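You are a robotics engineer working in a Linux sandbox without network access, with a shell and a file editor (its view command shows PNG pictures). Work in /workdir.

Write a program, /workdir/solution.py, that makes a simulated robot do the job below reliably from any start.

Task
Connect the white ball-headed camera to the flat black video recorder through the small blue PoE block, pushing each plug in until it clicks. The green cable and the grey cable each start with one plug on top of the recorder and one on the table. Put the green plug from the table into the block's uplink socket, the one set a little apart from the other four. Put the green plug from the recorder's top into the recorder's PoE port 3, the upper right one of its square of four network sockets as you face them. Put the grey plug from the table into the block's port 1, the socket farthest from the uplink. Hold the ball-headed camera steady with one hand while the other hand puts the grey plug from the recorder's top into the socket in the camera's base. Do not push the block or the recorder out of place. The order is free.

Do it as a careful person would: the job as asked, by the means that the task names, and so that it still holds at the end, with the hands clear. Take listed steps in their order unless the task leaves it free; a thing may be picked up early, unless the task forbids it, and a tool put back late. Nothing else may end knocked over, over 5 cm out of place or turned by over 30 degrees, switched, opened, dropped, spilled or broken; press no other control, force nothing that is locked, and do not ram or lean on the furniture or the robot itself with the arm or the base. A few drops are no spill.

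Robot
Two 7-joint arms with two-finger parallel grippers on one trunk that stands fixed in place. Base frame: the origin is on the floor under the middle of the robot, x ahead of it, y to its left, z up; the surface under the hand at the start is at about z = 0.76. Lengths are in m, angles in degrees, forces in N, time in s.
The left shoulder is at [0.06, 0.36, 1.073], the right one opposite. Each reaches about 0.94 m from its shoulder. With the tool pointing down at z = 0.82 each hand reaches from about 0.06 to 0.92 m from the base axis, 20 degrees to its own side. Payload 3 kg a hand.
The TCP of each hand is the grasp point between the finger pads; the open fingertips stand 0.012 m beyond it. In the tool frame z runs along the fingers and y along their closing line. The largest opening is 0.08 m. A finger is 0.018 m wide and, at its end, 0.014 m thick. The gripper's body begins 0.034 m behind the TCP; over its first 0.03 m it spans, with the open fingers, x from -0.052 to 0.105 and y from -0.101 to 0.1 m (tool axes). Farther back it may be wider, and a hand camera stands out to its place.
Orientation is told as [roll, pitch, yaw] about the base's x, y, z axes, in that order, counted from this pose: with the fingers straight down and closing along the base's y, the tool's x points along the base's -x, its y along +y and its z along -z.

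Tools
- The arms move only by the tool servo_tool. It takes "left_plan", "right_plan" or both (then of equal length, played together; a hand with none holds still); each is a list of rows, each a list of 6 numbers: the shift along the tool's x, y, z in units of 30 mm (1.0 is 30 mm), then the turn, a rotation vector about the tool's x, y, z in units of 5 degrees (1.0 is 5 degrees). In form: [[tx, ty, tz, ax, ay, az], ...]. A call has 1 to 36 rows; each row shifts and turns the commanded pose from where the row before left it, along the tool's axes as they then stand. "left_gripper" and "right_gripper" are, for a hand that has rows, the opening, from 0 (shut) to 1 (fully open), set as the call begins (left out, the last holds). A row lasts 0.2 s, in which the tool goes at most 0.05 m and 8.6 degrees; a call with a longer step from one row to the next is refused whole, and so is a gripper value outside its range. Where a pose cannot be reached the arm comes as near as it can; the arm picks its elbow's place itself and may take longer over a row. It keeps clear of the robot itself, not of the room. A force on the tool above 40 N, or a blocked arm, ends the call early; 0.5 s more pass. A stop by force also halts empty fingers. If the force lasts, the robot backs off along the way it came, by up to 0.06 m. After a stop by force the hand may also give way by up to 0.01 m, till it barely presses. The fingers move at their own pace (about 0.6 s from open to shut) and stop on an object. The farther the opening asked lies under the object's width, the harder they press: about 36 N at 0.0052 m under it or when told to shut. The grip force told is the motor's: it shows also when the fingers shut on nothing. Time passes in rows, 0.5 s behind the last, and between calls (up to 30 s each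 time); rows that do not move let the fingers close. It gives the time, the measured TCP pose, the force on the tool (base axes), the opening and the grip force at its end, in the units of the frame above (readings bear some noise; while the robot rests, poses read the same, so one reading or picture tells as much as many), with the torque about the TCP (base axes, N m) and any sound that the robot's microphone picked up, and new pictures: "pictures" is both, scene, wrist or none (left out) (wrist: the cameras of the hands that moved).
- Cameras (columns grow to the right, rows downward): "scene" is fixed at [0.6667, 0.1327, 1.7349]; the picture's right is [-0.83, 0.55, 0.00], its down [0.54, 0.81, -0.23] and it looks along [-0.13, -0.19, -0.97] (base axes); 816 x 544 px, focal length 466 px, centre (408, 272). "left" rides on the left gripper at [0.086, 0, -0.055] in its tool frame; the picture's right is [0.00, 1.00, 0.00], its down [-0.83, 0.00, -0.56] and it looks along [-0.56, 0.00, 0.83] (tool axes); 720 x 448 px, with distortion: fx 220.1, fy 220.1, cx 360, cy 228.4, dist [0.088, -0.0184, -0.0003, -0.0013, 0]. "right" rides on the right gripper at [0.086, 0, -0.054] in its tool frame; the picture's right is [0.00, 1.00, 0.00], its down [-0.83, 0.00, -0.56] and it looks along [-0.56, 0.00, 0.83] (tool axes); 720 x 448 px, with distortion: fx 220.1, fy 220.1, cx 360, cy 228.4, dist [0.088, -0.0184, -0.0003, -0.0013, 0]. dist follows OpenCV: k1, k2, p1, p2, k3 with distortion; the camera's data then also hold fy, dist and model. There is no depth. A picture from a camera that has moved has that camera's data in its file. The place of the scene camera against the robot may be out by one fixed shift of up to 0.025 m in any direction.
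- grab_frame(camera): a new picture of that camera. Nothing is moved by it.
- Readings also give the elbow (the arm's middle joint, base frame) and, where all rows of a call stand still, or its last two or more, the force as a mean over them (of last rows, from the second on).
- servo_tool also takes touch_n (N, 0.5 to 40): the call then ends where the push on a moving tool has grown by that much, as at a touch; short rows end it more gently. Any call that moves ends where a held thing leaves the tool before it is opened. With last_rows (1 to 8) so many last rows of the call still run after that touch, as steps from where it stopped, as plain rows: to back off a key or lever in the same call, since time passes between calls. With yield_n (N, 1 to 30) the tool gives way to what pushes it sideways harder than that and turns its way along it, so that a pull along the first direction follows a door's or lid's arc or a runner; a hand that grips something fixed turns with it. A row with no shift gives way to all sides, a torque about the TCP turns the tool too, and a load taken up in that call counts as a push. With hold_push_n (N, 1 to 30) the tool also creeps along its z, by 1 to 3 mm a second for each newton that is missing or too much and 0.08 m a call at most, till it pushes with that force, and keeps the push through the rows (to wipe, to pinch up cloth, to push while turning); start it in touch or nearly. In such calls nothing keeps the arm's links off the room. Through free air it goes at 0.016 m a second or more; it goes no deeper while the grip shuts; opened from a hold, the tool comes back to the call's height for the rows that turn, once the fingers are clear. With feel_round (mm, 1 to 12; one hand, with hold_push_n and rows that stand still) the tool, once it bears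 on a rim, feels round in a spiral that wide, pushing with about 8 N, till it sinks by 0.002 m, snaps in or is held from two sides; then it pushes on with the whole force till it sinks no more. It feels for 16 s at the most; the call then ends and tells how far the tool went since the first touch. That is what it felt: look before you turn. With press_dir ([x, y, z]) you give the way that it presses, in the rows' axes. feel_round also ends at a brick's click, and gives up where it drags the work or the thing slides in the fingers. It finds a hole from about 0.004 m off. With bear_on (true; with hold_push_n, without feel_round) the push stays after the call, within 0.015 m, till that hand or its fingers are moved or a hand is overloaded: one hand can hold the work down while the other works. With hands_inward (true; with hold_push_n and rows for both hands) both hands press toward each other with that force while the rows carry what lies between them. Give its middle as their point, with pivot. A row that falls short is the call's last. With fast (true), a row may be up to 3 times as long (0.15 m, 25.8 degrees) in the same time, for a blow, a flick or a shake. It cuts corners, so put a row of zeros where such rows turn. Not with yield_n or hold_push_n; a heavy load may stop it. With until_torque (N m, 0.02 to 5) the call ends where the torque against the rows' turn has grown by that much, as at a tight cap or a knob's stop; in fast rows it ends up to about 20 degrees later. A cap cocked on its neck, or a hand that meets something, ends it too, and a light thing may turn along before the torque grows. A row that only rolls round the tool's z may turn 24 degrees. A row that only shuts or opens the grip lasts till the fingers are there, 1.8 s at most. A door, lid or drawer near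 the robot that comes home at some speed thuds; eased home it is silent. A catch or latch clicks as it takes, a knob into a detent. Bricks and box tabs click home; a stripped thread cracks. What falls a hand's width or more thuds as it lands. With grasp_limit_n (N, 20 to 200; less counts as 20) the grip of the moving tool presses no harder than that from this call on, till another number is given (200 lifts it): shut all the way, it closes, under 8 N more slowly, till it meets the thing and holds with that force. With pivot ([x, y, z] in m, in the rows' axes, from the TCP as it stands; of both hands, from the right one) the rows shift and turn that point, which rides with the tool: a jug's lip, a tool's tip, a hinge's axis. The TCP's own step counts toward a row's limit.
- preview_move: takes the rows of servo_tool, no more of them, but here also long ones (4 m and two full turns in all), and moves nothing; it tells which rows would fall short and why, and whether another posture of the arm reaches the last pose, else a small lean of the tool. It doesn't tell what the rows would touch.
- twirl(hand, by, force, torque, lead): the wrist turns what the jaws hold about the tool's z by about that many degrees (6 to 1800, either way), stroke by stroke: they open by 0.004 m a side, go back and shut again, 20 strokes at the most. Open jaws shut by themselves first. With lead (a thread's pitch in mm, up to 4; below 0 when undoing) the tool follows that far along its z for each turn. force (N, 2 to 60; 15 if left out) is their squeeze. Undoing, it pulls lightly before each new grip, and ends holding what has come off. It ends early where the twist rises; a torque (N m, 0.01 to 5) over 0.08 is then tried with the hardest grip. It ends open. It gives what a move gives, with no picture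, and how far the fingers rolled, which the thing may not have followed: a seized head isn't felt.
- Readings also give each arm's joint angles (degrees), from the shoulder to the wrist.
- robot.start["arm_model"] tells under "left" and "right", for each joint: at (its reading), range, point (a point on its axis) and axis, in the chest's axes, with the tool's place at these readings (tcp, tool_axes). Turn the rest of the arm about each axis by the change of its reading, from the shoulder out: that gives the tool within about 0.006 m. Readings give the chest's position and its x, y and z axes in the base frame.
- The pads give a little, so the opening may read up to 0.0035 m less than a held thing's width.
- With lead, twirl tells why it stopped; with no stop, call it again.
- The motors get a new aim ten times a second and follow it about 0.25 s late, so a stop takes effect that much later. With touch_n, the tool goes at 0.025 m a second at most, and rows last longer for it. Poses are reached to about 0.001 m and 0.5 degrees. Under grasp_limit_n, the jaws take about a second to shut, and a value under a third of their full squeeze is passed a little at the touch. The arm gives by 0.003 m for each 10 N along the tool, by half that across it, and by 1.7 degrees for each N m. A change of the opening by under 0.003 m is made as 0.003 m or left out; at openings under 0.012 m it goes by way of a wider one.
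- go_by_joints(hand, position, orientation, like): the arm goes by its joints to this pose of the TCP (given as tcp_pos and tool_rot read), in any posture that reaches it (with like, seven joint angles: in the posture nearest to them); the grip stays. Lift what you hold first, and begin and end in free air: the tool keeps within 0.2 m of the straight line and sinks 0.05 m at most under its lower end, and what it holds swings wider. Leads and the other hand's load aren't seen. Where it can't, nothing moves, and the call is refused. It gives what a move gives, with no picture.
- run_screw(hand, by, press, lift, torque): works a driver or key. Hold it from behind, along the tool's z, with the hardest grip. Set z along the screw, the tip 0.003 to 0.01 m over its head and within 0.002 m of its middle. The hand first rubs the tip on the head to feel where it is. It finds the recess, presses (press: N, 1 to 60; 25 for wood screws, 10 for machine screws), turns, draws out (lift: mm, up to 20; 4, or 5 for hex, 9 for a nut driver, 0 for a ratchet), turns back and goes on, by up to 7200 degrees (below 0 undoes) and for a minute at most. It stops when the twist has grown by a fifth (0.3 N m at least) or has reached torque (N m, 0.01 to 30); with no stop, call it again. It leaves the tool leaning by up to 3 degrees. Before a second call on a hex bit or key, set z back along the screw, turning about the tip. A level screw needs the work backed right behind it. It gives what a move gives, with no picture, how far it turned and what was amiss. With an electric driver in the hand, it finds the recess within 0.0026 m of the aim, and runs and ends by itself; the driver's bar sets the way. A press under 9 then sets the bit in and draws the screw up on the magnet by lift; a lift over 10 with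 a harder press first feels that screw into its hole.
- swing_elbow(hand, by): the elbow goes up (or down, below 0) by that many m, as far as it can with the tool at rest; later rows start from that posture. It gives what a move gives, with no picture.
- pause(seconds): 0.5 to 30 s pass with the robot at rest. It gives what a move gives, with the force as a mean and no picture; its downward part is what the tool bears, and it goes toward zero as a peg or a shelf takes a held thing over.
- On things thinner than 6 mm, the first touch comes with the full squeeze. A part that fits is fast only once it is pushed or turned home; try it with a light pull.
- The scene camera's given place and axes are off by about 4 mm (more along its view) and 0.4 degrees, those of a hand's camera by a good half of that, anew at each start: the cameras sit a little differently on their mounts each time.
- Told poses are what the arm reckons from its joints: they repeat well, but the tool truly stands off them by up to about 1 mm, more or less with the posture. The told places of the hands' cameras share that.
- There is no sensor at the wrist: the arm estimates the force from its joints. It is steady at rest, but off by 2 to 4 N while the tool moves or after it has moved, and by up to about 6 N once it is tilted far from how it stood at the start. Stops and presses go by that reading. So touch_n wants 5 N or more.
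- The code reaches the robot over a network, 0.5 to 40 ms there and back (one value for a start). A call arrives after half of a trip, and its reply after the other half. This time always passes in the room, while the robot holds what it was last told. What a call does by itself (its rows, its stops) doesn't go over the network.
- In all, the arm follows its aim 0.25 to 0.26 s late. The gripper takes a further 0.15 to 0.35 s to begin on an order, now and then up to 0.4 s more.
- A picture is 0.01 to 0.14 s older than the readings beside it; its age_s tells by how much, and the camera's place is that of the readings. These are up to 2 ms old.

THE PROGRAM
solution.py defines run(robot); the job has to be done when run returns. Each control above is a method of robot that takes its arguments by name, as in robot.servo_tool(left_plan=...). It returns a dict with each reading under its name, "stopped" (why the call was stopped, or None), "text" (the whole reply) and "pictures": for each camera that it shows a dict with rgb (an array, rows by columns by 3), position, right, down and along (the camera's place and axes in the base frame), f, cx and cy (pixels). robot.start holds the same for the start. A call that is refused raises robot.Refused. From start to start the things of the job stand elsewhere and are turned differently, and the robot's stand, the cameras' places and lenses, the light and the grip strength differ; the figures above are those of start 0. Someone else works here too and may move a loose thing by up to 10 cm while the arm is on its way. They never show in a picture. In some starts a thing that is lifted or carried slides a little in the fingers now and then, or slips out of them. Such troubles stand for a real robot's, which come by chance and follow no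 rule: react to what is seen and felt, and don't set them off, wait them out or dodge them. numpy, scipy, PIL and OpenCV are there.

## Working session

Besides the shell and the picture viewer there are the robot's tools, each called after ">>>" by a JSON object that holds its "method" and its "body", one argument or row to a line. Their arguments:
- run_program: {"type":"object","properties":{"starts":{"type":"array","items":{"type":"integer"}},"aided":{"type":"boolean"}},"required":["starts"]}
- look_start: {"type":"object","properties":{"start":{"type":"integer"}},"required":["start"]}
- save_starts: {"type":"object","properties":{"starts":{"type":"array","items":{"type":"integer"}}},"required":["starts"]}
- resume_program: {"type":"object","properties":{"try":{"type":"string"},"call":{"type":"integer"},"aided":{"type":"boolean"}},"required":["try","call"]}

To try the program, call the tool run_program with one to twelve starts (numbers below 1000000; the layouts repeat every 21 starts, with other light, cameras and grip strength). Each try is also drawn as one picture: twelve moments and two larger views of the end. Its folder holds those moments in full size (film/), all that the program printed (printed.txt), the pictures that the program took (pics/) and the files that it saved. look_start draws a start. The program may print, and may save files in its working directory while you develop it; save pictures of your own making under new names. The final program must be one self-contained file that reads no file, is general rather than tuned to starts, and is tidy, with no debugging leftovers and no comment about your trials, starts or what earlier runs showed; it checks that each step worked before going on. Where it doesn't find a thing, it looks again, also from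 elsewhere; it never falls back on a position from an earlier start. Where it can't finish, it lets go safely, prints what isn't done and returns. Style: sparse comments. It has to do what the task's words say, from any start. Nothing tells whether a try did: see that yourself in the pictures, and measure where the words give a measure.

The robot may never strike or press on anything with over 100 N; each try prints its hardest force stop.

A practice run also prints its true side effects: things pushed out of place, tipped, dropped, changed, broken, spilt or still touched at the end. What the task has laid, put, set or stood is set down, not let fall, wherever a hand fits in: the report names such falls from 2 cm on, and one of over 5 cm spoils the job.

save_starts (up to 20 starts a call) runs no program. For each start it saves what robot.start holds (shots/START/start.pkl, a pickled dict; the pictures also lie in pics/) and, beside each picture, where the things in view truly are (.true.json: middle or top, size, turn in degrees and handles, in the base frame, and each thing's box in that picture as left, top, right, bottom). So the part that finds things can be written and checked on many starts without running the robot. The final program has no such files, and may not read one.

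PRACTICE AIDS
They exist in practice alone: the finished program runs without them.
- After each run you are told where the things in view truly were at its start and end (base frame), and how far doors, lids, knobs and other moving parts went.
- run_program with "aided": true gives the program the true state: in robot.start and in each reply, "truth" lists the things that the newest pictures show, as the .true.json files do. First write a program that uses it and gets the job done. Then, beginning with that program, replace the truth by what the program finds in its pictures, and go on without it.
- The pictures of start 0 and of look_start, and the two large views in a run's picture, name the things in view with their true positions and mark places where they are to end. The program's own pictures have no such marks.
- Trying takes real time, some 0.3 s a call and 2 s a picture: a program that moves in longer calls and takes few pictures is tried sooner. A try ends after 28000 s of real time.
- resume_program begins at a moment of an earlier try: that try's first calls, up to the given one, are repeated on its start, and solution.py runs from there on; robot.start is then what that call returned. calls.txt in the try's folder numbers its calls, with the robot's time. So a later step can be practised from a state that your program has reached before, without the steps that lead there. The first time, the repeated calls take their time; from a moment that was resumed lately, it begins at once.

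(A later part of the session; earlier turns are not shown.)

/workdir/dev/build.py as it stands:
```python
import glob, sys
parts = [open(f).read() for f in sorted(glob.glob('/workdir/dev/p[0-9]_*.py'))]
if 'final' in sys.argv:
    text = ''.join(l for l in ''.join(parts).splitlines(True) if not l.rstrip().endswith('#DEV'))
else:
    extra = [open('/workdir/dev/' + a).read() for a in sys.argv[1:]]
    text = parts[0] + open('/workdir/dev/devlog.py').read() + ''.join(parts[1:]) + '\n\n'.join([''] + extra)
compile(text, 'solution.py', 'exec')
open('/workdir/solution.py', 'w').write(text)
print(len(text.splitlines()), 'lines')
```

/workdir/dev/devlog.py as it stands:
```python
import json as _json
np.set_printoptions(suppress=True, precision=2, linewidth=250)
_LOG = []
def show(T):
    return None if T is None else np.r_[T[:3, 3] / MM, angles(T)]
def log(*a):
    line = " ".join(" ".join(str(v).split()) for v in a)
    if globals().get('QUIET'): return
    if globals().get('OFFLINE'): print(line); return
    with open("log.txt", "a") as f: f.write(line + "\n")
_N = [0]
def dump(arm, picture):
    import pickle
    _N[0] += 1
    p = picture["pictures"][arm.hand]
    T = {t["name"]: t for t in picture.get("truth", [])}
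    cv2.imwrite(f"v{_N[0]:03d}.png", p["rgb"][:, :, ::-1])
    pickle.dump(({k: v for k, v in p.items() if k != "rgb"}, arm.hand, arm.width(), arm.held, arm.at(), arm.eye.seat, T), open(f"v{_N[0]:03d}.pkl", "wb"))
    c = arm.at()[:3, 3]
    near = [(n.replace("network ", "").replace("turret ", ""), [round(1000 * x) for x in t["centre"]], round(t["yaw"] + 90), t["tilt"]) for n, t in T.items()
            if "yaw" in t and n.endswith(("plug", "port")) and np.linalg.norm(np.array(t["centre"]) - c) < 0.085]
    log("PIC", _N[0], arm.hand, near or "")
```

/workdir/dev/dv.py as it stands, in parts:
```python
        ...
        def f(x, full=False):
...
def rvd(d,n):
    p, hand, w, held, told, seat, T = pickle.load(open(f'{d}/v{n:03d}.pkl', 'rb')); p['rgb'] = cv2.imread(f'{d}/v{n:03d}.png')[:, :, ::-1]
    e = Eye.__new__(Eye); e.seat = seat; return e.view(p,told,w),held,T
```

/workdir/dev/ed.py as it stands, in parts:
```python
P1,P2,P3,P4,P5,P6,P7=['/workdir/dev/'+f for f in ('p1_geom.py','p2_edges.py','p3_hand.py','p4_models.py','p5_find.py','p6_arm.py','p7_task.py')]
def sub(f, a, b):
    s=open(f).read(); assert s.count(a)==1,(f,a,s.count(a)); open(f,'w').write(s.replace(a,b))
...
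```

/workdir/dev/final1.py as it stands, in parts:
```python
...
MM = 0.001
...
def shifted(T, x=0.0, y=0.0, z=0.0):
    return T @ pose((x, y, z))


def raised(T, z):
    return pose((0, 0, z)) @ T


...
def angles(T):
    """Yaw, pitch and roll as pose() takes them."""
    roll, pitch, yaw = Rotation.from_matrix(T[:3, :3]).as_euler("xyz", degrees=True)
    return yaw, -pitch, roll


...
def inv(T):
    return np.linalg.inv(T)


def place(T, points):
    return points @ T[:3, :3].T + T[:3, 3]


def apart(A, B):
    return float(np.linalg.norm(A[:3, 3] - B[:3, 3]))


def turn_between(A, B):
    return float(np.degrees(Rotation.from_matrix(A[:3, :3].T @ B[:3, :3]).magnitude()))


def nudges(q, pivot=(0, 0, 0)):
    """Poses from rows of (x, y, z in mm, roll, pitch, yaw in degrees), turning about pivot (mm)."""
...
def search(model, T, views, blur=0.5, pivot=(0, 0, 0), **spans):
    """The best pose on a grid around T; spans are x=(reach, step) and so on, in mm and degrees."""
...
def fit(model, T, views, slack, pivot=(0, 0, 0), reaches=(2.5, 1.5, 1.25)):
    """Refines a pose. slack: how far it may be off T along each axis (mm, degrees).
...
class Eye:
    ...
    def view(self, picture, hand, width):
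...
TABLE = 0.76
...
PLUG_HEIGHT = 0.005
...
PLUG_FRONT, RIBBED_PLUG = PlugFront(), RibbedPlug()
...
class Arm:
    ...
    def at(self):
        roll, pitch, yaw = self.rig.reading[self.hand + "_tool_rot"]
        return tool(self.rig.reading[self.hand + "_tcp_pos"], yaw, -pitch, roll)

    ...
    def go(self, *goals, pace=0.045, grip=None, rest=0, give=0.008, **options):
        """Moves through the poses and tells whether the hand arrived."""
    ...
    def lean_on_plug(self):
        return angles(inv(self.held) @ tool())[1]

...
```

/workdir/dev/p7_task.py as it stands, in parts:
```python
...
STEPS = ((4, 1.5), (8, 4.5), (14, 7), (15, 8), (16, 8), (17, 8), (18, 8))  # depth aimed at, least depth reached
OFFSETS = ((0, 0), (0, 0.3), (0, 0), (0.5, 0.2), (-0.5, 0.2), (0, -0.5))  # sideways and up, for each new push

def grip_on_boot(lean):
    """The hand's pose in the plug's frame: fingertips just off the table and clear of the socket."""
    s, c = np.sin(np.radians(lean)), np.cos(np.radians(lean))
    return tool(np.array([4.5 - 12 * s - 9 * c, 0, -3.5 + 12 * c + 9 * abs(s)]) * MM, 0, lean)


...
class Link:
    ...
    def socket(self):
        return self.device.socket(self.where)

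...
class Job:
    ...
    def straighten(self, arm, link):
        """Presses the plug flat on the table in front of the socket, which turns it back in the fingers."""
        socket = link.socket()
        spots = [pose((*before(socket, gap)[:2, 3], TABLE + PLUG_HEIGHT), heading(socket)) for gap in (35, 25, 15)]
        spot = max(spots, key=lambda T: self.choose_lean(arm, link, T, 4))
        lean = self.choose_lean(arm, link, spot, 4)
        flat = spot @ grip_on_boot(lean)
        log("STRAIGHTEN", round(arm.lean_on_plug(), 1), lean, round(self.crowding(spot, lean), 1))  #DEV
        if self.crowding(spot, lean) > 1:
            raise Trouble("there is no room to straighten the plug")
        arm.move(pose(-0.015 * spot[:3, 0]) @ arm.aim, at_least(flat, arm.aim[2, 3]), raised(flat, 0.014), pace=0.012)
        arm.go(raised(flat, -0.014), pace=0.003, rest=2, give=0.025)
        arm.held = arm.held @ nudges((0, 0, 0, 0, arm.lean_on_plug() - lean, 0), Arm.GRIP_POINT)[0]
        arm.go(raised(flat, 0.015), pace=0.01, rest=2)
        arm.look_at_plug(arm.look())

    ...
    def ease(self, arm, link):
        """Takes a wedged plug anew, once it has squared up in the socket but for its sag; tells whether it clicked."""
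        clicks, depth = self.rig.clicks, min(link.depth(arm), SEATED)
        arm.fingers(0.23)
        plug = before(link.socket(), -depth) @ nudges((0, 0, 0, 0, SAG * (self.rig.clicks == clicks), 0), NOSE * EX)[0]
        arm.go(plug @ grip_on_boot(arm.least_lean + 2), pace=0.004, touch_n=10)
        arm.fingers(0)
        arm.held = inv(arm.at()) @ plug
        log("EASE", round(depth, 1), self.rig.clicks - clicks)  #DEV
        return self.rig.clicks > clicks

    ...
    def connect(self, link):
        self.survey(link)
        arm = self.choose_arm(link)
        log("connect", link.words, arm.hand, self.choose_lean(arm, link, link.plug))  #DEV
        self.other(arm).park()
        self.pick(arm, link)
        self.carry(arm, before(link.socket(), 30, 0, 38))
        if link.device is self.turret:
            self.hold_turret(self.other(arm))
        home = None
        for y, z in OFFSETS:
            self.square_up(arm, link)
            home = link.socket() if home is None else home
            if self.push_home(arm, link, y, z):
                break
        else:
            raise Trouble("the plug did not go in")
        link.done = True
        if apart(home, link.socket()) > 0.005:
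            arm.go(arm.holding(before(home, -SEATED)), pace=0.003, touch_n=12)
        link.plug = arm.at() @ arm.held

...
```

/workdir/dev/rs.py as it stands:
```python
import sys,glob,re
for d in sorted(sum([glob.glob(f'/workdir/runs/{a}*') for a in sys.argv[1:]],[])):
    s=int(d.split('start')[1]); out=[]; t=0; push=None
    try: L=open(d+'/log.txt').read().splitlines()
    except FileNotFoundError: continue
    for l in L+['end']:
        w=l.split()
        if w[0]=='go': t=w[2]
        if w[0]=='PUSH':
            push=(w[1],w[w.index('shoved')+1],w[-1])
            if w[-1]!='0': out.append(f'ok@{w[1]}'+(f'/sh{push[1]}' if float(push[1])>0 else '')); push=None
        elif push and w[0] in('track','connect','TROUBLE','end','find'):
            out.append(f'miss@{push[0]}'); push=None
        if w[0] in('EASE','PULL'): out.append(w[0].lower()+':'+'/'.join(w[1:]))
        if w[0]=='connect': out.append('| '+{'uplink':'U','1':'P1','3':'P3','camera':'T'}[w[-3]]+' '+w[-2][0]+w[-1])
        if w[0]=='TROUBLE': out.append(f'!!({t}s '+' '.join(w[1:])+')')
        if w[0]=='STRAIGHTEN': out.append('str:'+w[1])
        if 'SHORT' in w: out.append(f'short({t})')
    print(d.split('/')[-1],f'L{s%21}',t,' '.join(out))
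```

View /workdir/view/a.png

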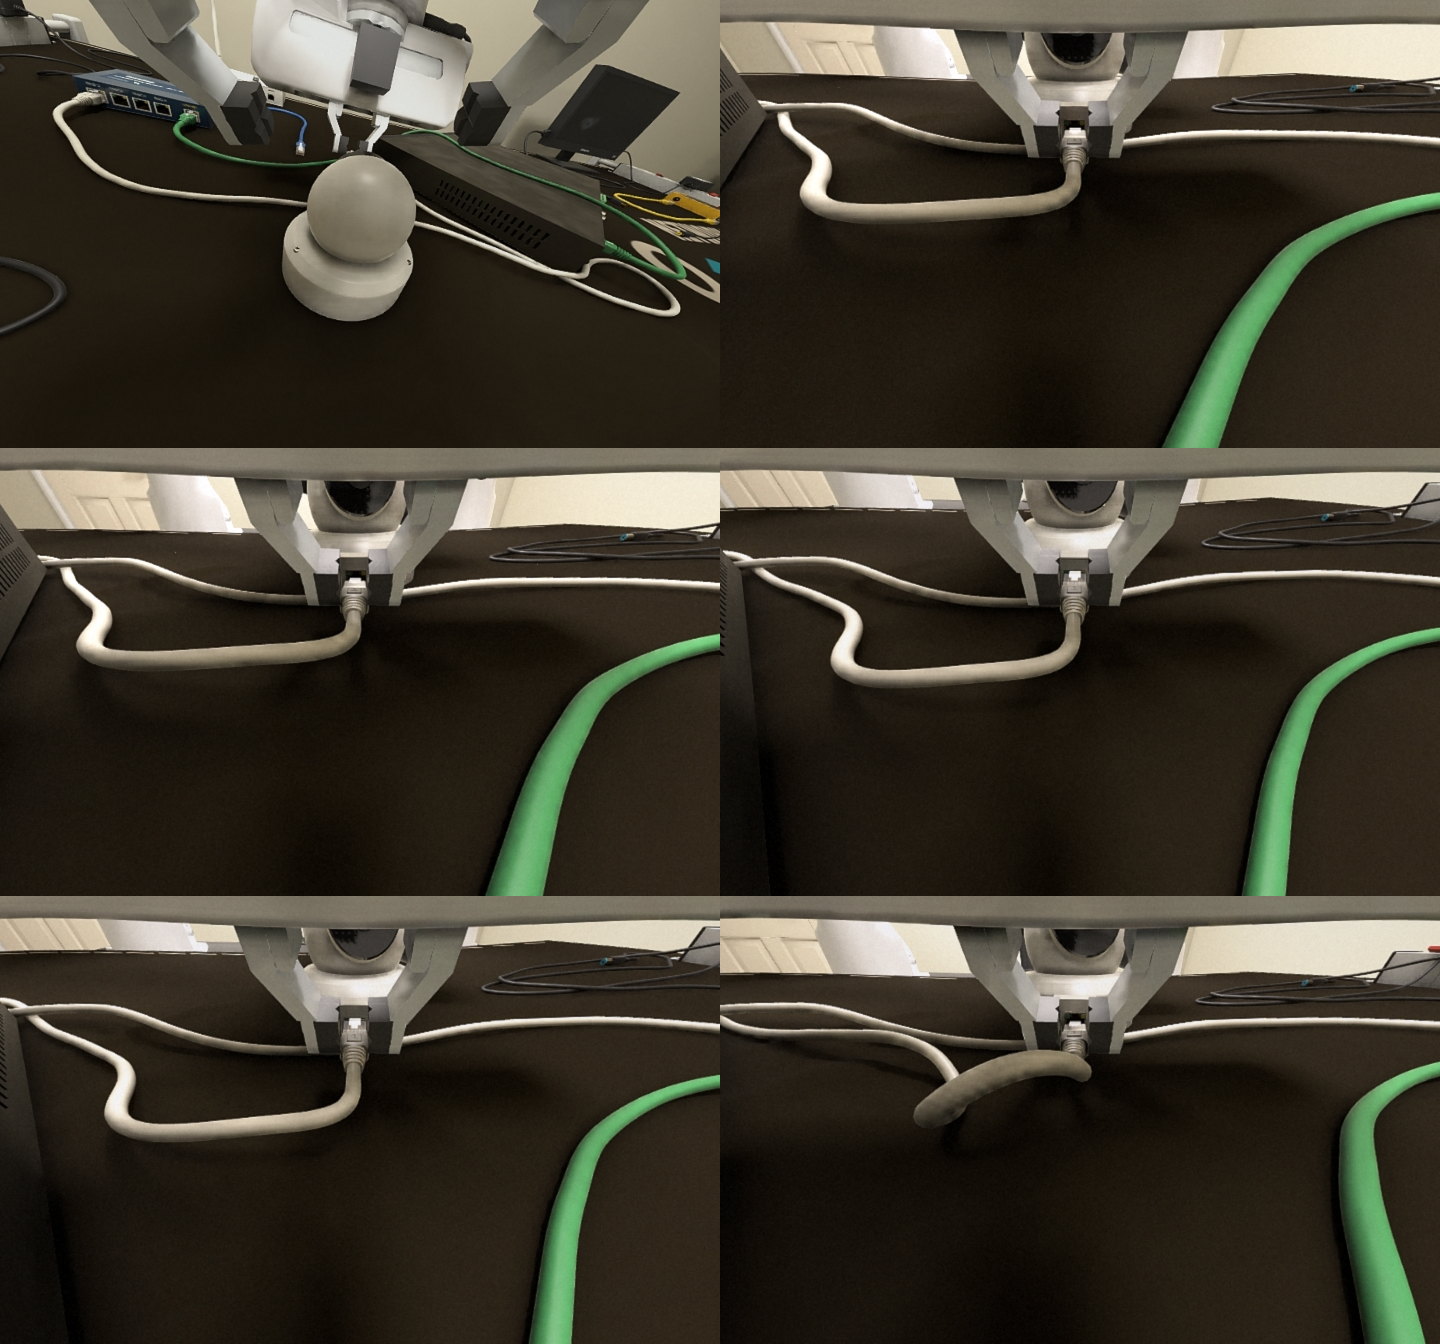

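View /workdir/runs/042_start211/film.png

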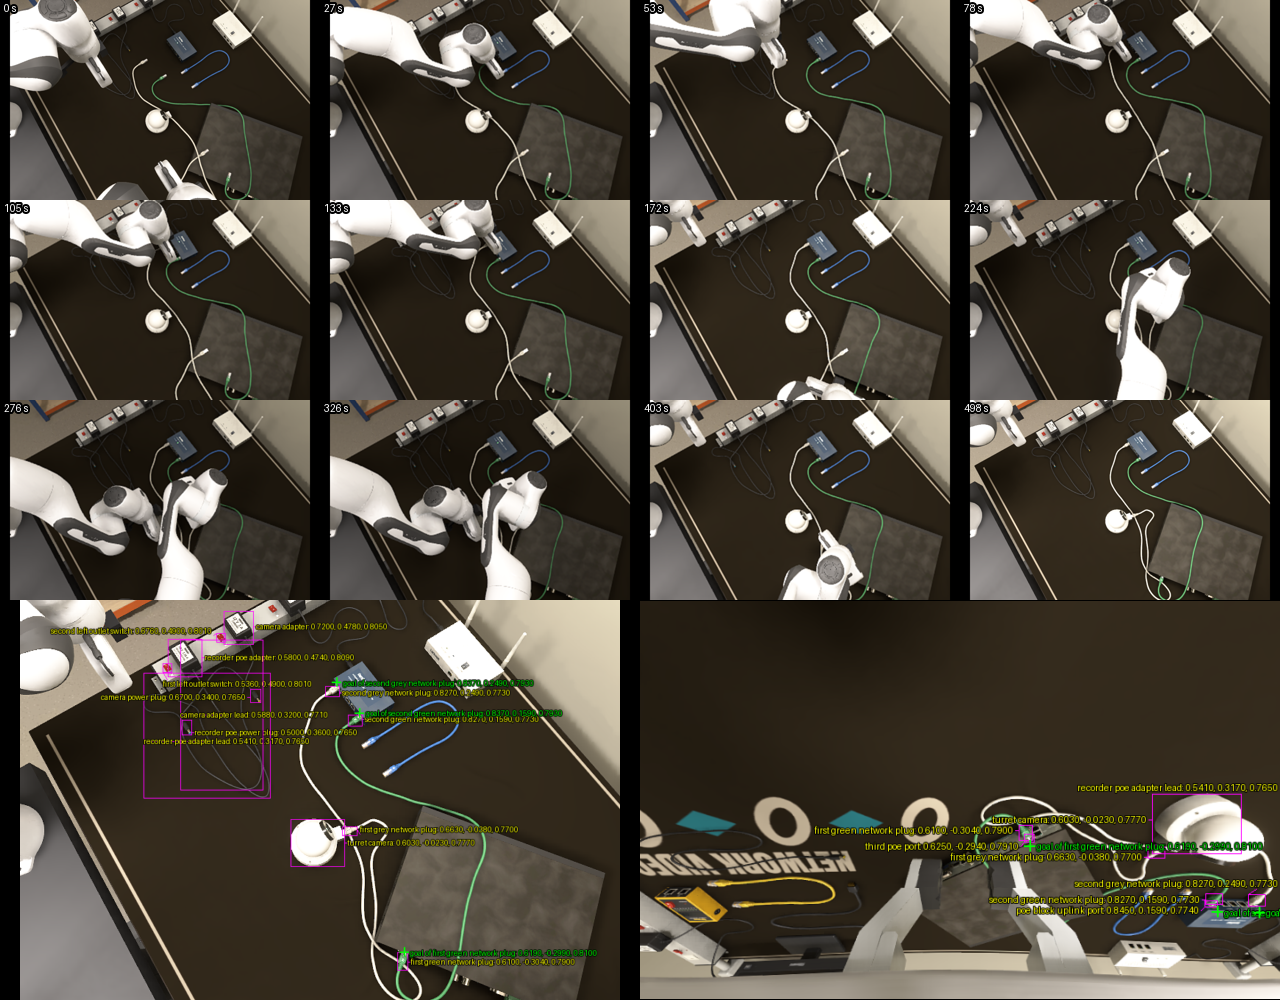

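```bash
cd /workdir; cat > dev/t_xz4.py <<'EOF'
import glob,re,sys,pickle
exec(open('/workdir/dev/dv.py').read()); QUIET=True
def nums(s): return np.array([float(x) for x in s.split()])
def look(view,was,x,z,sx,sz,pitches=range(-30,31,4)):
    pivot,fits=Arm.GRIP_POINT,[]
    for pitch in pitches:
        guess, score = search(RIBBED_PLUG, was @ nudges((0, 0, 0, 0, pitch, 0), pivot)[0], [view], 0.6, pivot, x=x, y=(0.5, 0.5), z=z, pitch=(2, 0.5))
        T, share = fit(PLUG_FRONT, guess, [view], (sx, 0.4, sz, 0, 2, 0.3), pivot, (1.5, 1.25))
        fits.append((score + 0.2 * share - 0.002 * turn_between(guess, was) - 8 * apart(guess, was), share, T))
    return max(fits,key=lambda f:f[0])
R=[]
for d in sorted(glob.glob('/workdir/runs/0*')):
    if int(d.split('/')[-1][:3])<35: continue
    try: L=open(d+'/log.txt').read().splitlines()
    except: continue
    for i,l in enumerate(L):
        w=l.split()
        if w[0]=='connect': name={'uplink':'second green','1':'second grey','3':'first green','camera':'first grey'}[w[-3]]; who=w[-3]
        if w[0]=='STRAIGHTEN':
            j=i+1
            while j<len(L) and not L[j].startswith(('PIC','TROUBLE')): j+=1
            if j>=len(L) or not L[j].startswith('PIC'): continue
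            m=re.findall(r'\[([^\]]*)\]',L[j-2]); aim,err,F=map(nums,m[:3]); lean=aim[4]
            n=int(L[j].split()[1]); view,held,T=rvd(d,n)
            t=[t for k,t in T.items() if k.startswith(name) and k.endswith('plug')]
            if not t: continue
            t=t[0]; c=np.array(t['centre'])
            up=aim[2]+err[2]-(TABLE+PLUG_HEIGHT+grip_on_boot(lean)[2,3])/MM
            nominal=view.hand@inv(grip_on_boot(lean)); y=place(inv(nominal),(view.hand@held)[:3,3])[1]
            B0=shifted(nominal,0,y,-up*MM)
            sa,_,A=look(view,view.hand@held,(0,1),(6,.25),0,.5)
            sb,_,B=look(view,B0,(8,.25),(0,1),.7,0.1)
            ea,eb,en=(place(inv(P),c)/MM for P in (A,B,nominal))
            print(d.split('/')[-1],n,who,'lean',lean,'up',round(up,1),'F',F[2],'true',en[[0,2]],t['tilt']-90,'| A',ea[[0,2]],round(angles(A)[1],1),round(sa,2),'| B',eb[[0,2]],round(angles(B)[1],1),round(sb,2))
            R.append((up,en[2],t['tilt']-90,ea[0],eb[0]))
R=np.array(R); ok=abs(R[:,2])<5; print(len(R),ok.sum(),'z+up',(R[ok,0]+R[ok,1]).mean(),(R[ok,0]+R[ok,1]).std(),'A',R[ok,3].mean(),R[ok,3].std(),'B',R[ok,4].mean(),R[ok,4].std())
EOF
python3 dev/t_xz4.py
```

```text
035_start113 7 uplink lean 18.02 up 1.5 F 10.4 true [1.01 0.28] 10 | A [ 0.48 -0.08] 10.2 0.79 | B [-1.35  0.85] 10.7 0.78
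035_start113 41 3 lean 17.96 up 1.3 F 15.9 true [-0.44  0.11] 7 | A [-0.87  0.62] 7.8 0.69 | B [-1.38  0.87] 7.9 0.69
035_start120 7 uplink lean 18.0 up 2.0 F 12.7 true [0.96 2.03] 15 | A [1.15 0.42] 14.9 0.83 | B [-2.1   2.37] 15.8 0.8
035_start120 21 1 lean 18.01 up 1.5 F 11.3 true [0.74 1.39] 12 | A [0.76 0.76] 11.8 0.76 | B [-1.13  1.76] 12.3 0.75
035_start120 34 3 lean 17.98 up 2.7 F 16.1 true [-1.19  1.54] 14 | A [-0.88  0.97] 14.7 0.75 | B [-4.33  3.16] 15.8 0.72
035_start120 51 camera lean 23.91 up 3.0 F 14.8 true [0.08 1.89] 18 | A [ 0.01 -0.14] 18.7 0.81 | B [-5.29  2.94] 20.1 0.75
035_start120 54 camera lean 23.94 up 0.1 F 11.9 true [0.09 1.41] 8 | A [-0.08  0.09] 8.0 0.73 | B [-2.18  0.81] 8.4 0.71
036_start120 7 uplink lean 17.94 up -0.6 F 18.7 true [0.41 1.37] 5 | A [-0.15  1.2 ] 5.0 0.77 | B [1.9  0.46] 4.7 0.76
036_start120 20 1 lean 17.97 up -1.1 F 19.8 true [0.55 1.39] 5 | A [0.46 0.67] 4.8 0.8 | B [ 2.34 -0.  ] 4.5 0.8
036_start120 33 3 lean 18.06 up -1.0 F 23.7 true [-0.62  2.42] 6 | A [-0.58  0.71] 6.6 0.79 | B [-1.27  1.  ] 6.8 0.8
036_start120 44 camera lean 23.85 up -1.1 F 22.3 true [0.74 1.24] 5 | A [ 0.75 -0.33] 4.9 0.71 | B [ 0.6  -0.29] 4.9 0.71
036_start127 7 uplink lean 18.0 up 0.4 F 23.7 true [-0.97 -0.01] 4 | A [-0.94 -0.16] 5.1 0.68 | B [-1.55  0.1 ] 5.3 0.69
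036_start127 24 1 lean 18.02 up 0.1 F 24.8 true [-0.71  0.19] 4 | A [-1.08 -0.09] 5.4 0.67 | B [-1.21 -0.03] 5.5 0.68
036_start127 37 3 lean 18.04 up -1.1 F 31.8 true [0.52 1.27] 2 | A [-0.09  0.41] 2.5 0.79 | B [1.22 0.  ] 2.3 0.8
036_start127 49 camera lean 4.86 up 1.3 F 28.5 true [ 0.18 -1.98] 0 | A [0.69 0.65] 0.9 0.79 | B [ 2.54 -0.58] -0.3 0.78
036_start127 52 camera lean 3.88 up 1.2 F 28.8 true [-0.07 -1.74] 0 | A [0.45 0.75] -0.0 0.82 | B [ 2.96 -0.55] -0.5 0.83
036_start127 55 camera lean -0.14 up 1.5 F 19.8 true [-0.06 -1.89] -1 | A [0.43 0.79] -1.1 0.83 | B [ 2.2 -0.3] -1.7 0.8
036_start127 72 3 lean 18.07 up -1.1 F 30.9 true [-2.42  4.49] 12 | A [-0.19  1.35] 12.9 0.68 | B [-3.16  2.91] 13.7 0.72
037_start113 7 uplink lean 18.0 up -0.4 F 22.1 true [0.53 0.79] 5 | A [0.02 0.62] 4.8 0.73 | B [1.46 0.06] 4.5 0.72
037_start113 37 3 lean 18.0 up -1.1 F 30.8 true [-0.89  1.32] 0 | A [-2.61  1.29] 1.3 0.63 | B [1.35 0.03] 0.8 0.61
037_start126 7 uplink lean 18.0 up -0.6 F 21.8 true [0.13 1.39] 5 | A [0.04 0.92] 5.0 0.84 | B [1.24 0.47] 4.8 0.84
037_start126 21 1 lean 18.0 up -0.3 F 24.4 true [0.72 0.98] 5 | A [0.16 0.79] 5.2 0.83 | B [1.43 0.3 ] 5.0 0.82
037_start126 34 3 lean 18.0 up -1.0 F 30.4 true [-0.76  1.29] 3 | A [-1.59  1.24] 3.2 0.76 | B [1.48 0.12] 2.7 0.75
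037_start126 45 camera lean 24.0 up -0.5 F 33.3 true [2.11 0.62] 5 | A [ 0.96 -0.2 ] 5.2 0.67 | B [ 1.82 -0.46] 5.1 0.67
037_start127 7 uplink lean 18.0 up 0.2 F 22.0 true [-0.47 -0.01] 4 | A [-0.78 -0.42] 5.1 0.67 | B [-1.43 -0.15] 5.2 0.67
037_start127 32 3 lean 18.0 up -1.1 F 29.2 true [0.18 0.99] 2 | A [-0.57  0.33] 1.9 0.82 | B [ 1.3  -0.23] 1.6 0.81
037_start127 44 camera lean 22.0 up -0.1 F 30.7 true [0.83 1.27] 7 | A [0.79 1.23] 7.4 0.71 | B [2.71 0.56] 7.1 0.7
037_start130 7 uplink lean 29.0 up 0.4 F 23.2 true [0.29 0.24] 8 | A [ 0.58 -0.2 ] 8.2 0.68 | B [-0.37  0.03] 8.3 0.69
037_start130 26 3 lean 18.0 up 0.3 F 26.2 true [-0.08  0.18] 4 | A [-1.2   0.22] 4.8 0.62 | B [-0.93  0.13] 4.8 0.63
037_start130 37 camera lean 24.0 up -0.6 F 22.9 true [-0.3   0.72] 5 | A [-0.39 -0.77] 3.8 0.56 | B [-2.45 -0.26] 4.0 0.57
039_start138 7 uplink lean 29.0 up 1.5 F 20.3 true [-0.79 -0.74] 5 | A [-1.69  0.21] 5.8 0.68 | B [-2.64  0.43] 6.0 0.68
039_start138 41 camera lean 24.0 up 1.4 F 27.8 true [-1.32 -1.19] 5 | A [-3.05  0.59] 6.2 0.74 | B [-0.75 -0.08] 5.9 0.76
040_start143 28 3 lean 18.0 up -1.1 F 31.2 true [0.75 0.51] 1 | A [ 0.03 -0.24] 0.8 0.8 | B [ 1.32 -0.63] 0.7 0.82
042_start211 48 camera lean 23.0 up 1.0 F 30.1 true [-1.8  -0.74] 3 | A [-4.01  1.56] 3.4 0.7 | B [0.76 0.17] 2.8 0.7
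042_start211 54 camera lean 24.0 up 1.4 F 30.5 true [-1.37 -1.75] 2 | A [-3.88  0.98] 3.0 0.69 | B [ 1.53 -0.5 ] 2.4 0.74
042_start211 69 camera lean 15.0 up 1.6 F 28.0 true [-2.02 -1.98] 0 | A [-3.55  1.68] 1.2 0.8 | B [ 1.41 -0.3 ] 0.2 0.81
042_start211 72 camera lean 14.0 up 1.8 F 31.2 true [-2.67 -2.38] 0 | A [-4.13  1.5 ] 1.3 0.79 | B [ 0.62 -0.51] 0.4 0.8
042_start211 75 camera lean 13.0 up 1.7 F 31.1 true [-2.67 -2.21] 0 | A [-4.05  1.76] 1.1 0.82 | B [ 0.9  -0.38] 0.1 0.82
38 17 z+up -0.10881069656338399 0.40615914692273525 A -1.580946098084346 1.702705979424946 B 0.8504194202249081 1.318499225949024
```

```bash
cd /workdir && cat dev/ed.py && python3 - <<'EOF'
exec(open('/workdir/dev/ed.py').read())
sub(P7,'''        arm.held = arm.held @ nudges((0, 0, 0, 0, arm.lean_on_plug() - lean, 0), Arm.GRIP_POINT)[0]
        arm.go(raised(flat, 0.015)''','''        arm.held = inv(link.grip)
        arm.held = arm.held @ nudges((0, 0, 0, 0, arm.lean_on_plug() - lean, 0), Arm.GRIP_POINT)[0]
        slip = max((arm.at() @ arm.held - spot)[2, 3], 0.0)  # the cord draws a plug about as far back as down
        log("slip", round(slip / MM, 1))  #DEV
        arm.held = shifted(arm.held, -slip, 0, -slip)
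        arm.go(raised(flat, 0.015)''')
sub(P7,'''        arm.go(plug @ grip_on_boot(arm.least_lean + 2), pace=0.004, touch_n=10)''','''        link.grip = grip_on_boot(arm.least_lean + 2)
        arm.go(plug @ link.grip, pace=0.004, touch_n=10)''')
sub(P7,'OFFSETS = ((0, 0), (0, 0.3), (0, 0), (0.5, 0.2), (-0.5, 0.2), (0, -0.5))','OFFSETS = ((0, 0), (0, 0.3), (0, -0.3), (0, -0.8), (0.5, 0), (-0.5, 0))')
sub(P7,'apart(home, link.socket()) > 0.005','apart(home, link.socket()) > 0.003')
EOF
python3 dev/build.py; grep -n "t_xz\|re\.\|^from\|^import" dev/rs.py | head -3
```

```text
P1,P2,P3,P4,P5,P6,P7=['/workdir/dev/'+f for f in ('p1_geom.py','p2_edges.py','p3_hand.py','p4_models.py','p5_find.py','p6_arm.py','p7_task.py')]
def sub(f, a, b):
    s=open(f).read(); assert s.count(a)==1,(f,a,s.count(a)); open(f,'w').write(s.replace(a,b))
def span(f, a, b, new):
    s=open(f).read(); assert s.count(a)==1,(f,a); i=s.index(a); j=s.index(b,i+1); open(f,'w').write(s[:i]+new+s[j:])
1299 lines
1:import sys,glob,re
```

>>> {"method": "run_program", "body": {
  "starts": [211,22,43,138],
  "aided": true
}}

```text
start 211: the program ran to its end; ended at 237 s after 125 calls; force stops 0; side effects: none; picture: runs/043_start211/film.png
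truly, at the start (base frame, m): second green network plug middle [0.72, 0.13, 0.765], turned -90.0 degrees; poe block uplink port middle [0.843, 0.159, 0.774], turned -90.0 degrees; first green network plug middle [0.691, -0.356, 0.813], turned -55.0 degrees; third poe port middle [0.625, -0.294, 0.791], turned -55.0 degrees; second grey network plug middle [0.69, 0.24, 0.765], turned -90.0 degrees; first poe block port middle [0.843, 0.249, 0.774], turned -90.0 degrees; turret camera middle [0.604, -0.022, 0.776], turned 85.0 degrees; first grey network plug middle [0.67, -0.23, 0.812], turned -91.0 degrees; recorder poe adapter lead middle [0.541, 0.317, 0.765]; camera adapter lead middle [0.588, 0.32, 0.771]; turret camera head middle [0.597, -0.021, 0.817], turned to -0.0 degrees (shut 0.0, open 60.0); recorder poe power plug middle [0.5, 0.36, 0.765], turned 180.0 degrees; first grey network plug latch middle [0.683, -0.23, 0.817], turned to -0.0 degrees (shut 0.0, open 8.0); grey network cable middle [0.593, -0.192, 0.78]; first green network plug latch middle [0.702, -0.348, 0.819], turned to -0.0 degrees (shut 0.0, open 8.0); second grey network plug latch middle [0.704, 0.24, 0.77], turned to -0.0 degrees (shut 0.0, open 8.0)
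truly, at the end (base frame, m): second green network plug middle [0.826, 0.159, 0.773], turned -90.0 degrees; poe block uplink port middle [0.844, 0.159, 0.774], turned -90.0 degrees; first green network plug middle [0.61, -0.304, 0.79], turned -55.0 degrees; third poe port middle [0.625, -0.294, 0.791], turned -55.0 degrees; second grey network plug middle [0.827, 0.249, 0.773], turned -90.0 degrees; first poe block port middle [0.845, 0.249, 0.774], turned -90.0 degrees; turret camera middle [0.604, -0.022, 0.776], turned 84.0 degrees; first grey network plug middle [0.666, -0.029, 0.77], turned 84.0 degrees; first left outlet switch middle [0.536, 0.49, 0.801], turned to 12.0 degrees (shut -12.0, open 12.0); recorder poe adapter middle [0.58, 0.474, 0.809], turned -90.0 degrees; recorder poe power plug middle [0.5, 0.36, 0.765], turned 180.0 degrees; recorder poe adapter lead middle [0.541, 0.317, 0.765]; camera adapter lead middle [0.588, 0.32, 0.771]; second left outlet switch middle [0.676, 0.49, 0.801], turned to 12.0 degrees (shut -12.0, open 12.0); camera power plug middle [0.67, 0.34, 0.765], turned 180.0 degrees; camera adapter middle [0.72, 0.478, 0.805], turned -90.0 degrees
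truly, parts that move: turret camera head turns from 0 (shut) to 60 (open) degrees: -0 at the start, -0 to 1.2 on the way, 1.1 at the end; first grey network plug latch turns from 0 (shut) to 8 (open) degrees: -0 at the start, -0 to -0 on the way, -0 at the end; first green network plug latch turns from 0 (shut) to 8 (open) degrees: -0 at the start, -0 to -0 on the way, -0 at the end; second grey network plug latch turns from 0 (shut) to 8 (open) degrees: -0 at the start, -0 to 2.4 on the way, -0 at the end; second green network plug latch turns from 0 (shut) to 8 (open) degrees: -0 at the start, -0 to -0 on the way, -0 at the end; first blue network plug latch turns from 0 (shut) to 8 (open) degrees: -0 at the start, -0 to -0 on the way, -0 at the end; second blue network plug latch turns from 0 (shut) to 8 (open) degrees: -0 at the start, -0 to -0 on the way, -0 at the end; second left outlet switch turns from -12 (shut) to 12 (open) degrees: 12 at the start, 12 to 12 on the way, 12 at the end

start 22: the program ran to its end; ended at 383 s after 206 calls; force stops 0; side effects: none; picture: runs/043_start22/film.png
truly, at the start (base frame, m): second green network plug middle [0.72, 0.13, 0.765], turned -90.0 degrees; poe block uplink port middle [0.843, 0.159, 0.774], turned -90.0 degrees; first green network plug middle [0.691, -0.356, 0.813], turned -55.0 degrees; second grey network plug middle [0.69, 0.24, 0.765], turned -90.0 degrees; first poe block port middle [0.843, 0.249, 0.774], turned -90.0 degrees; turret camera middle [0.604, -0.022, 0.776], turned 85.0 degrees; first grey network plug middle [0.67, -0.23, 0.812], turned -91.0 degrees; camera adapter lead middle [0.588, 0.32, 0.771]; camera power plug middle [0.67, 0.34, 0.765],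 turned 180.0 degrees; second grey network plug latch middle [0.704, 0.24, 0.77], turned to -0.0 degrees (shut 0.0, open 8.0); recorder poe adapter lead middle [0.541, 0.317, 0.765]; recorder poe adapter middle [0.58, 0.474, 0.809], turned -90.0 degrees; camera adapter middle [0.72, 0.478, 0.805], turned -90.0 degrees; first grey network plug latch middle [0.683, -0.23, 0.817], turned to -0.0 degrees (shut 0.0, open 8.0); recorder poe power plug middle [0.5, 0.36, 0.765], turned 180.0 degrees; second left outlet switch middle [0.676, 0.49, 0.801], turned to 12.0 degrees (shut -12.0, open 12.0)
truly, at the end (base frame, m): second green network plug middle [0.827, 0.16, 0.773], turned -92.0 degrees; poe block uplink port middle [0.844, 0.159, 0.774], turned -92.0 degrees; first green network plug middle [0.623, -0.286, 0.79], turned -58.0 degrees; third poe port middle [0.638, -0.276, 0.791], turned -58.0 degrees; second grey network plug middle [0.83, 0.25, 0.773], turned -92.0 degrees; first poe block port middle [0.847, 0.249, 0.774], turned -92.0 degrees; turret camera middle [0.604, -0.022, 0.776], turned 83.0 degrees; first grey network plug middle [0.665, -0.03, 0.77], turned 83.0 degrees; first left outlet switch middle [0.536, 0.49, 0.801], turned to 12.0 degrees (shut -12.0, open 12.0); recorder poe adapter middle [0.58, 0.474, 0.809], turned -90.0 degrees; recorder poe power plug middle [0.5, 0.36, 0.765], turned 180.0 degrees; recorder poe adapter lead middle [0.541, 0.317, 0.765]; camera adapter lead middle [0.588, 0.32, 0.771]; second left outlet switch middle [0.676, 0.49, 0.801], turned to 12.0 degrees (shut -12.0, open 12.0); camera power plug middle [0.67, 0.34, 0.765], turned 180.0 degrees; camera adapter middle [0.72, 0.478, 0.805], turned -90.0 degrees
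truly, parts that move: second grey network plug latch turns from 0 (shut) to 8 (open) degrees: -0 at the start, -0 to -0 on the way, -0 at the end; first grey network plug latch turns from 0 (shut) to 8 (open) degrees: -0 at the start, -0 to -0 on the way, -0 at the end; second left outlet switch turns from -12 (shut) to 12 (open) degrees: 12 at the start, 12 to 12 on the way, 12 at the end; second green network plug latch turns from 0 (shut) to 8 (open) degrees: -0 at the start, -0 to -0 on the way, -0 at the end; turret camera head turns from 0 (shut) to 60 (open) degrees: -0 at the start, -0 to 1.8 on the way, 1.8 at the end; first green network plug latch turns from 0 (shut) to 8 (open) degrees: -0 at the start, -0 to -0 on the way, -0 at the end; first blue network plug latch turns from 0 (shut) to 8 (open) degrees: -0 at the start, -0 to -0 on the way, -0 at the end; second blue network plug latch turns from 0 (shut) to 8 (open) degrees: -0 at the start, -0 to -0 on the way, -0 at the end
Trouble with the green plug from the recorder in its port 3: the plug slipped out of the fingers.
Trouble with the green plug from the recorder in its port 3: the plug sits badly in the fingers.

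start 43: the program ran to its end; ended at 236 s after 124 calls; force stops 0; side effects: none; picture: runs/043_start43/film.png
truly, at the start (base frame, m): second green network plug middle [0.72, 0.13, 0.765], turned -90.0 degrees; poe block uplink port middle [0.843, 0.159, 0.774], turned -90.0 degrees; first green network plug middle [0.691, -0.356, 0.813], turned -55.0 degrees; third poe port middle [0.625, -0.294, 0.791], turned -55.0 degrees; second grey network plug middle [0.69, 0.24, 0.765], turned -90.0 degrees; first poe block port middle [0.843, 0.249, 0.774], turned -90.0 degrees; turret camera middle [0.604, -0.022, 0.776], turned 85.0 degrees; first grey network plug middle [0.67, -0.23, 0.812], turned -91.0 degrees; camera adapter lead middle [0.588, 0.32, 0.771]; first grey network plug latch middle [0.683, -0.23, 0.817], turned to -0.0 degrees (shut 0.0, open 8.0); recorder poe adapter lead middle [0.541, 0.317, 0.765]; camera power plug middle [0.67, 0.34, 0.765], turned 180.0 degrees; first green network plug latch middle [0.702, -0.348, 0.819], turned to -0.0 degrees (shut 0.0, open 8.0); recorder poe adapter middle [0.58, 0.474, 0.809], turned -90.0 degrees; second grey network plug latch middle [0.704, 0.24, 0.77], turned to -0.0 degrees (shut 0.0, open 8.0); grey network cable middle [0.593, -0.192, 0.78]
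truly, at the end (base frame, m): second green network plug middle [0.827, 0.159, 0.773], turned -90.0 degrees; poe block uplink port middle [0.845, 0.159, 0.774], turned -90.0 degrees; first green network plug middle [0.61, -0.304, 0.79], turned -55.0 degrees; third poe port middle [0.625, -0.294, 0.791], turned -55.0 degrees; second grey network plug middle [0.828, 0.249, 0.773], turned -90.0 degrees; first poe block port middle [0.845, 0.249, 0.774], turned -90.0 degrees; turret camera middle [0.604, -0.022, 0.776], turned 84.0 degrees; first grey network plug middle [0.666, -0.028, 0.77], turned 84.0 degrees; first left outlet switch middle [0.536, 0.49, 0.801], turned to 12.0 degrees (shut -12.0, open 12.0); recorder poe adapter middle [0.58, 0.474, 0.809], turned -90.0 degrees; recorder poe power plug middle [0.5, 0.36, 0.765], turned 180.0 degrees; recorder poe adapter lead middle [0.541, 0.317, 0.765]; camera adapter lead middle [0.588, 0.32, 0.771]; second left outlet switch middle [0.676, 0.49, 0.801], turned to 12.0 degrees (shut -12.0, open 12.0); camera power plug middle [0.67, 0.34, 0.765], turned 180.0 degrees; camera adapter middle [0.72, 0.478, 0.805], turned -90.0 degrees
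truly, parts that move: first grey network plug latch turns from 0 (shut) to 8 (open) degrees: -0 at the start, -0 to 4.3 on the way, -0 at the end; first green network plug latch turns from 0 (shut) to 8 (open) degrees: -0 at the start, -0 to -0 on the way, -0 at the end; second grey network plug latch turns from 0 (shut) to 8 (open) degrees: -0 at the start, -0 to -0 on the way, -0 at the end; second green network plug latch turns from 0 (shut) to 8 (open) degrees: -0 at the start, -0 to -0 on the way, -0 at the end; turret camera head turns from 0 (shut) to 60 (open) degrees: -0 at the start, -0 to 1.1 on the way, 0.8 at the end; first blue network plug latch turns from 0 (shut) to 8 (open) degrees: -0 at the start, -0 to -0 on the way, -0 at the end; second blue network plug latch turns from 0 (shut) to 8 (open) degrees: -0 at the start, -0 to -0 on the way, -0 at the end; second left outlet switch turns from -12 (shut) to 12 (open) degrees: 12 at the start, 12 to 12 on the way, 12 at the end

start 138: the program ran to its end; ended at 245 s after 124 calls; force stops 0; side effects: none; picture: runs/043_start138/film.png
truly, at the start (base frame, m): second green network plug middle [0.82, 0.18, 0.765], turned -90.0 degrees; poe block uplink port middle [0.943, 0.209, 0.774], turned -90.0 degrees; first green network plug middle [0.792, -0.306, 0.813], turned -55.0 degrees; third poe port middle [0.725, -0.244, 0.791], turned -55.0 degrees; second grey network plug middle [0.79, 0.29, 0.765], turned -90.0 degrees; first poe block port middle [0.943, 0.299, 0.774], turned -90.0 degrees; turret camera middle [0.71, 0.02, 0.776], turned -90.0 degrees; first grey network plug middle [0.77, -0.18, 0.812], turned -90.0 degrees; turret camera network port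 middle [0.666, 0.02, 0.771], turned -90.0 degrees; first grey network plug latch middle [0.783, -0.18, 0.816], turned to -0.0 degrees (shut 0.0, open 8.0); first green network plug latch middle [0.802, -0.298, 0.818], turned to -0.0 degrees (shut 0.0, open 8.0); turret camera head middle [0.717, 0.02, 0.817], turned to -0.0 degrees (shut 0.0, open 60.0); recorder poe adapter lead middle [0.641, 0.367, 0.765]; camera adapter lead middle [0.69, 0.373, 0.771]; recorder poe power plug middle [0.6, 0.41, 0.765], turned 180.0 degrees; recorder poe adapter middle [0.68, 0.524, 0.809], turned -90.0 degrees
truly, at the end (base frame, m): second green network plug middle [0.926, 0.209, 0.773], turned -90.0 degrees; first green network plug middle [0.71, -0.254, 0.79], turned -55.0 degrees; third poe port middle [0.725, -0.244, 0.791], turned -55.0 degrees; second grey network plug middle [0.926, 0.299, 0.773], turned -90.0 degrees; first poe block port middle [0.944, 0.299, 0.774], turned -90.0 degrees; turret camera middle [0.711, 0.02, 0.776], turned -89.0 degrees; first grey network plug middle [0.649, 0.02, 0.77], turned -89.0 degrees; turret camera network port middle [0.667, 0.02, 0.771], turned -89.0 degrees; recorder poe power plug middle [0.6, 0.41, 0.765], turned 180.0 degrees; first left outlet switch middle [0.636, 0.54, 0.801], turned to 12.0 degrees (shut -12.0, open 12.0); recorder poe adapter lead middle [0.641, 0.367, 0.765]; recorder poe adapter middle [0.68, 0.524, 0.809], turned -90.0 degrees; camera adapter lead middle [0.69, 0.373, 0.771]; camera power plug middle [0.77, 0.39, 0.765], turned 180.0 degrees; second left outlet switch middle [0.776, 0.54, 0.801], turned to 12.0 degrees (shut -12.0, open 12.0); camera lead splitter middle [0.455, -0.76, 0.765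], turned -90.0 degrees
truly, parts that move: first grey network plug latch turns from 0 (shut) to 8 (open) degrees: -0 at the start, -0 to 3.2 on the way, -0 at the end; first green network plug latch turns from 0 (shut) to 8 (open) degrees: -0 at the start, -0 to -0 on the way, -0 at the end; turret camera head turns from 0 (shut) to 60 (open) degrees: -0 at the start, -0 to -0 on the way, 0 at the end; second grey network plug latch turns from 0 (shut) to 8 (open) degrees: -0 at the start, -0 to -0 on the way, -0 at the end; second green network plug latch turns from 0 (shut) to 8 (open) degrees: -0 at the start, -0 to -0 on the way, -0 at the end; first blue network plug latch turns from 0 (shut) to 8 (open) degrees: -0 at the start, -0 to -0 on the way, -0 at the end; second blue network plug latch turns from 0 (shut) to 8 (open) degrees: -0 at the start, -0 to -0 on the way, -0 at the end; first left outlet switch turns from -12 (shut) to 12 (open) degrees: 12 at the start, 12 to 12 on the way, 12 at the end
```

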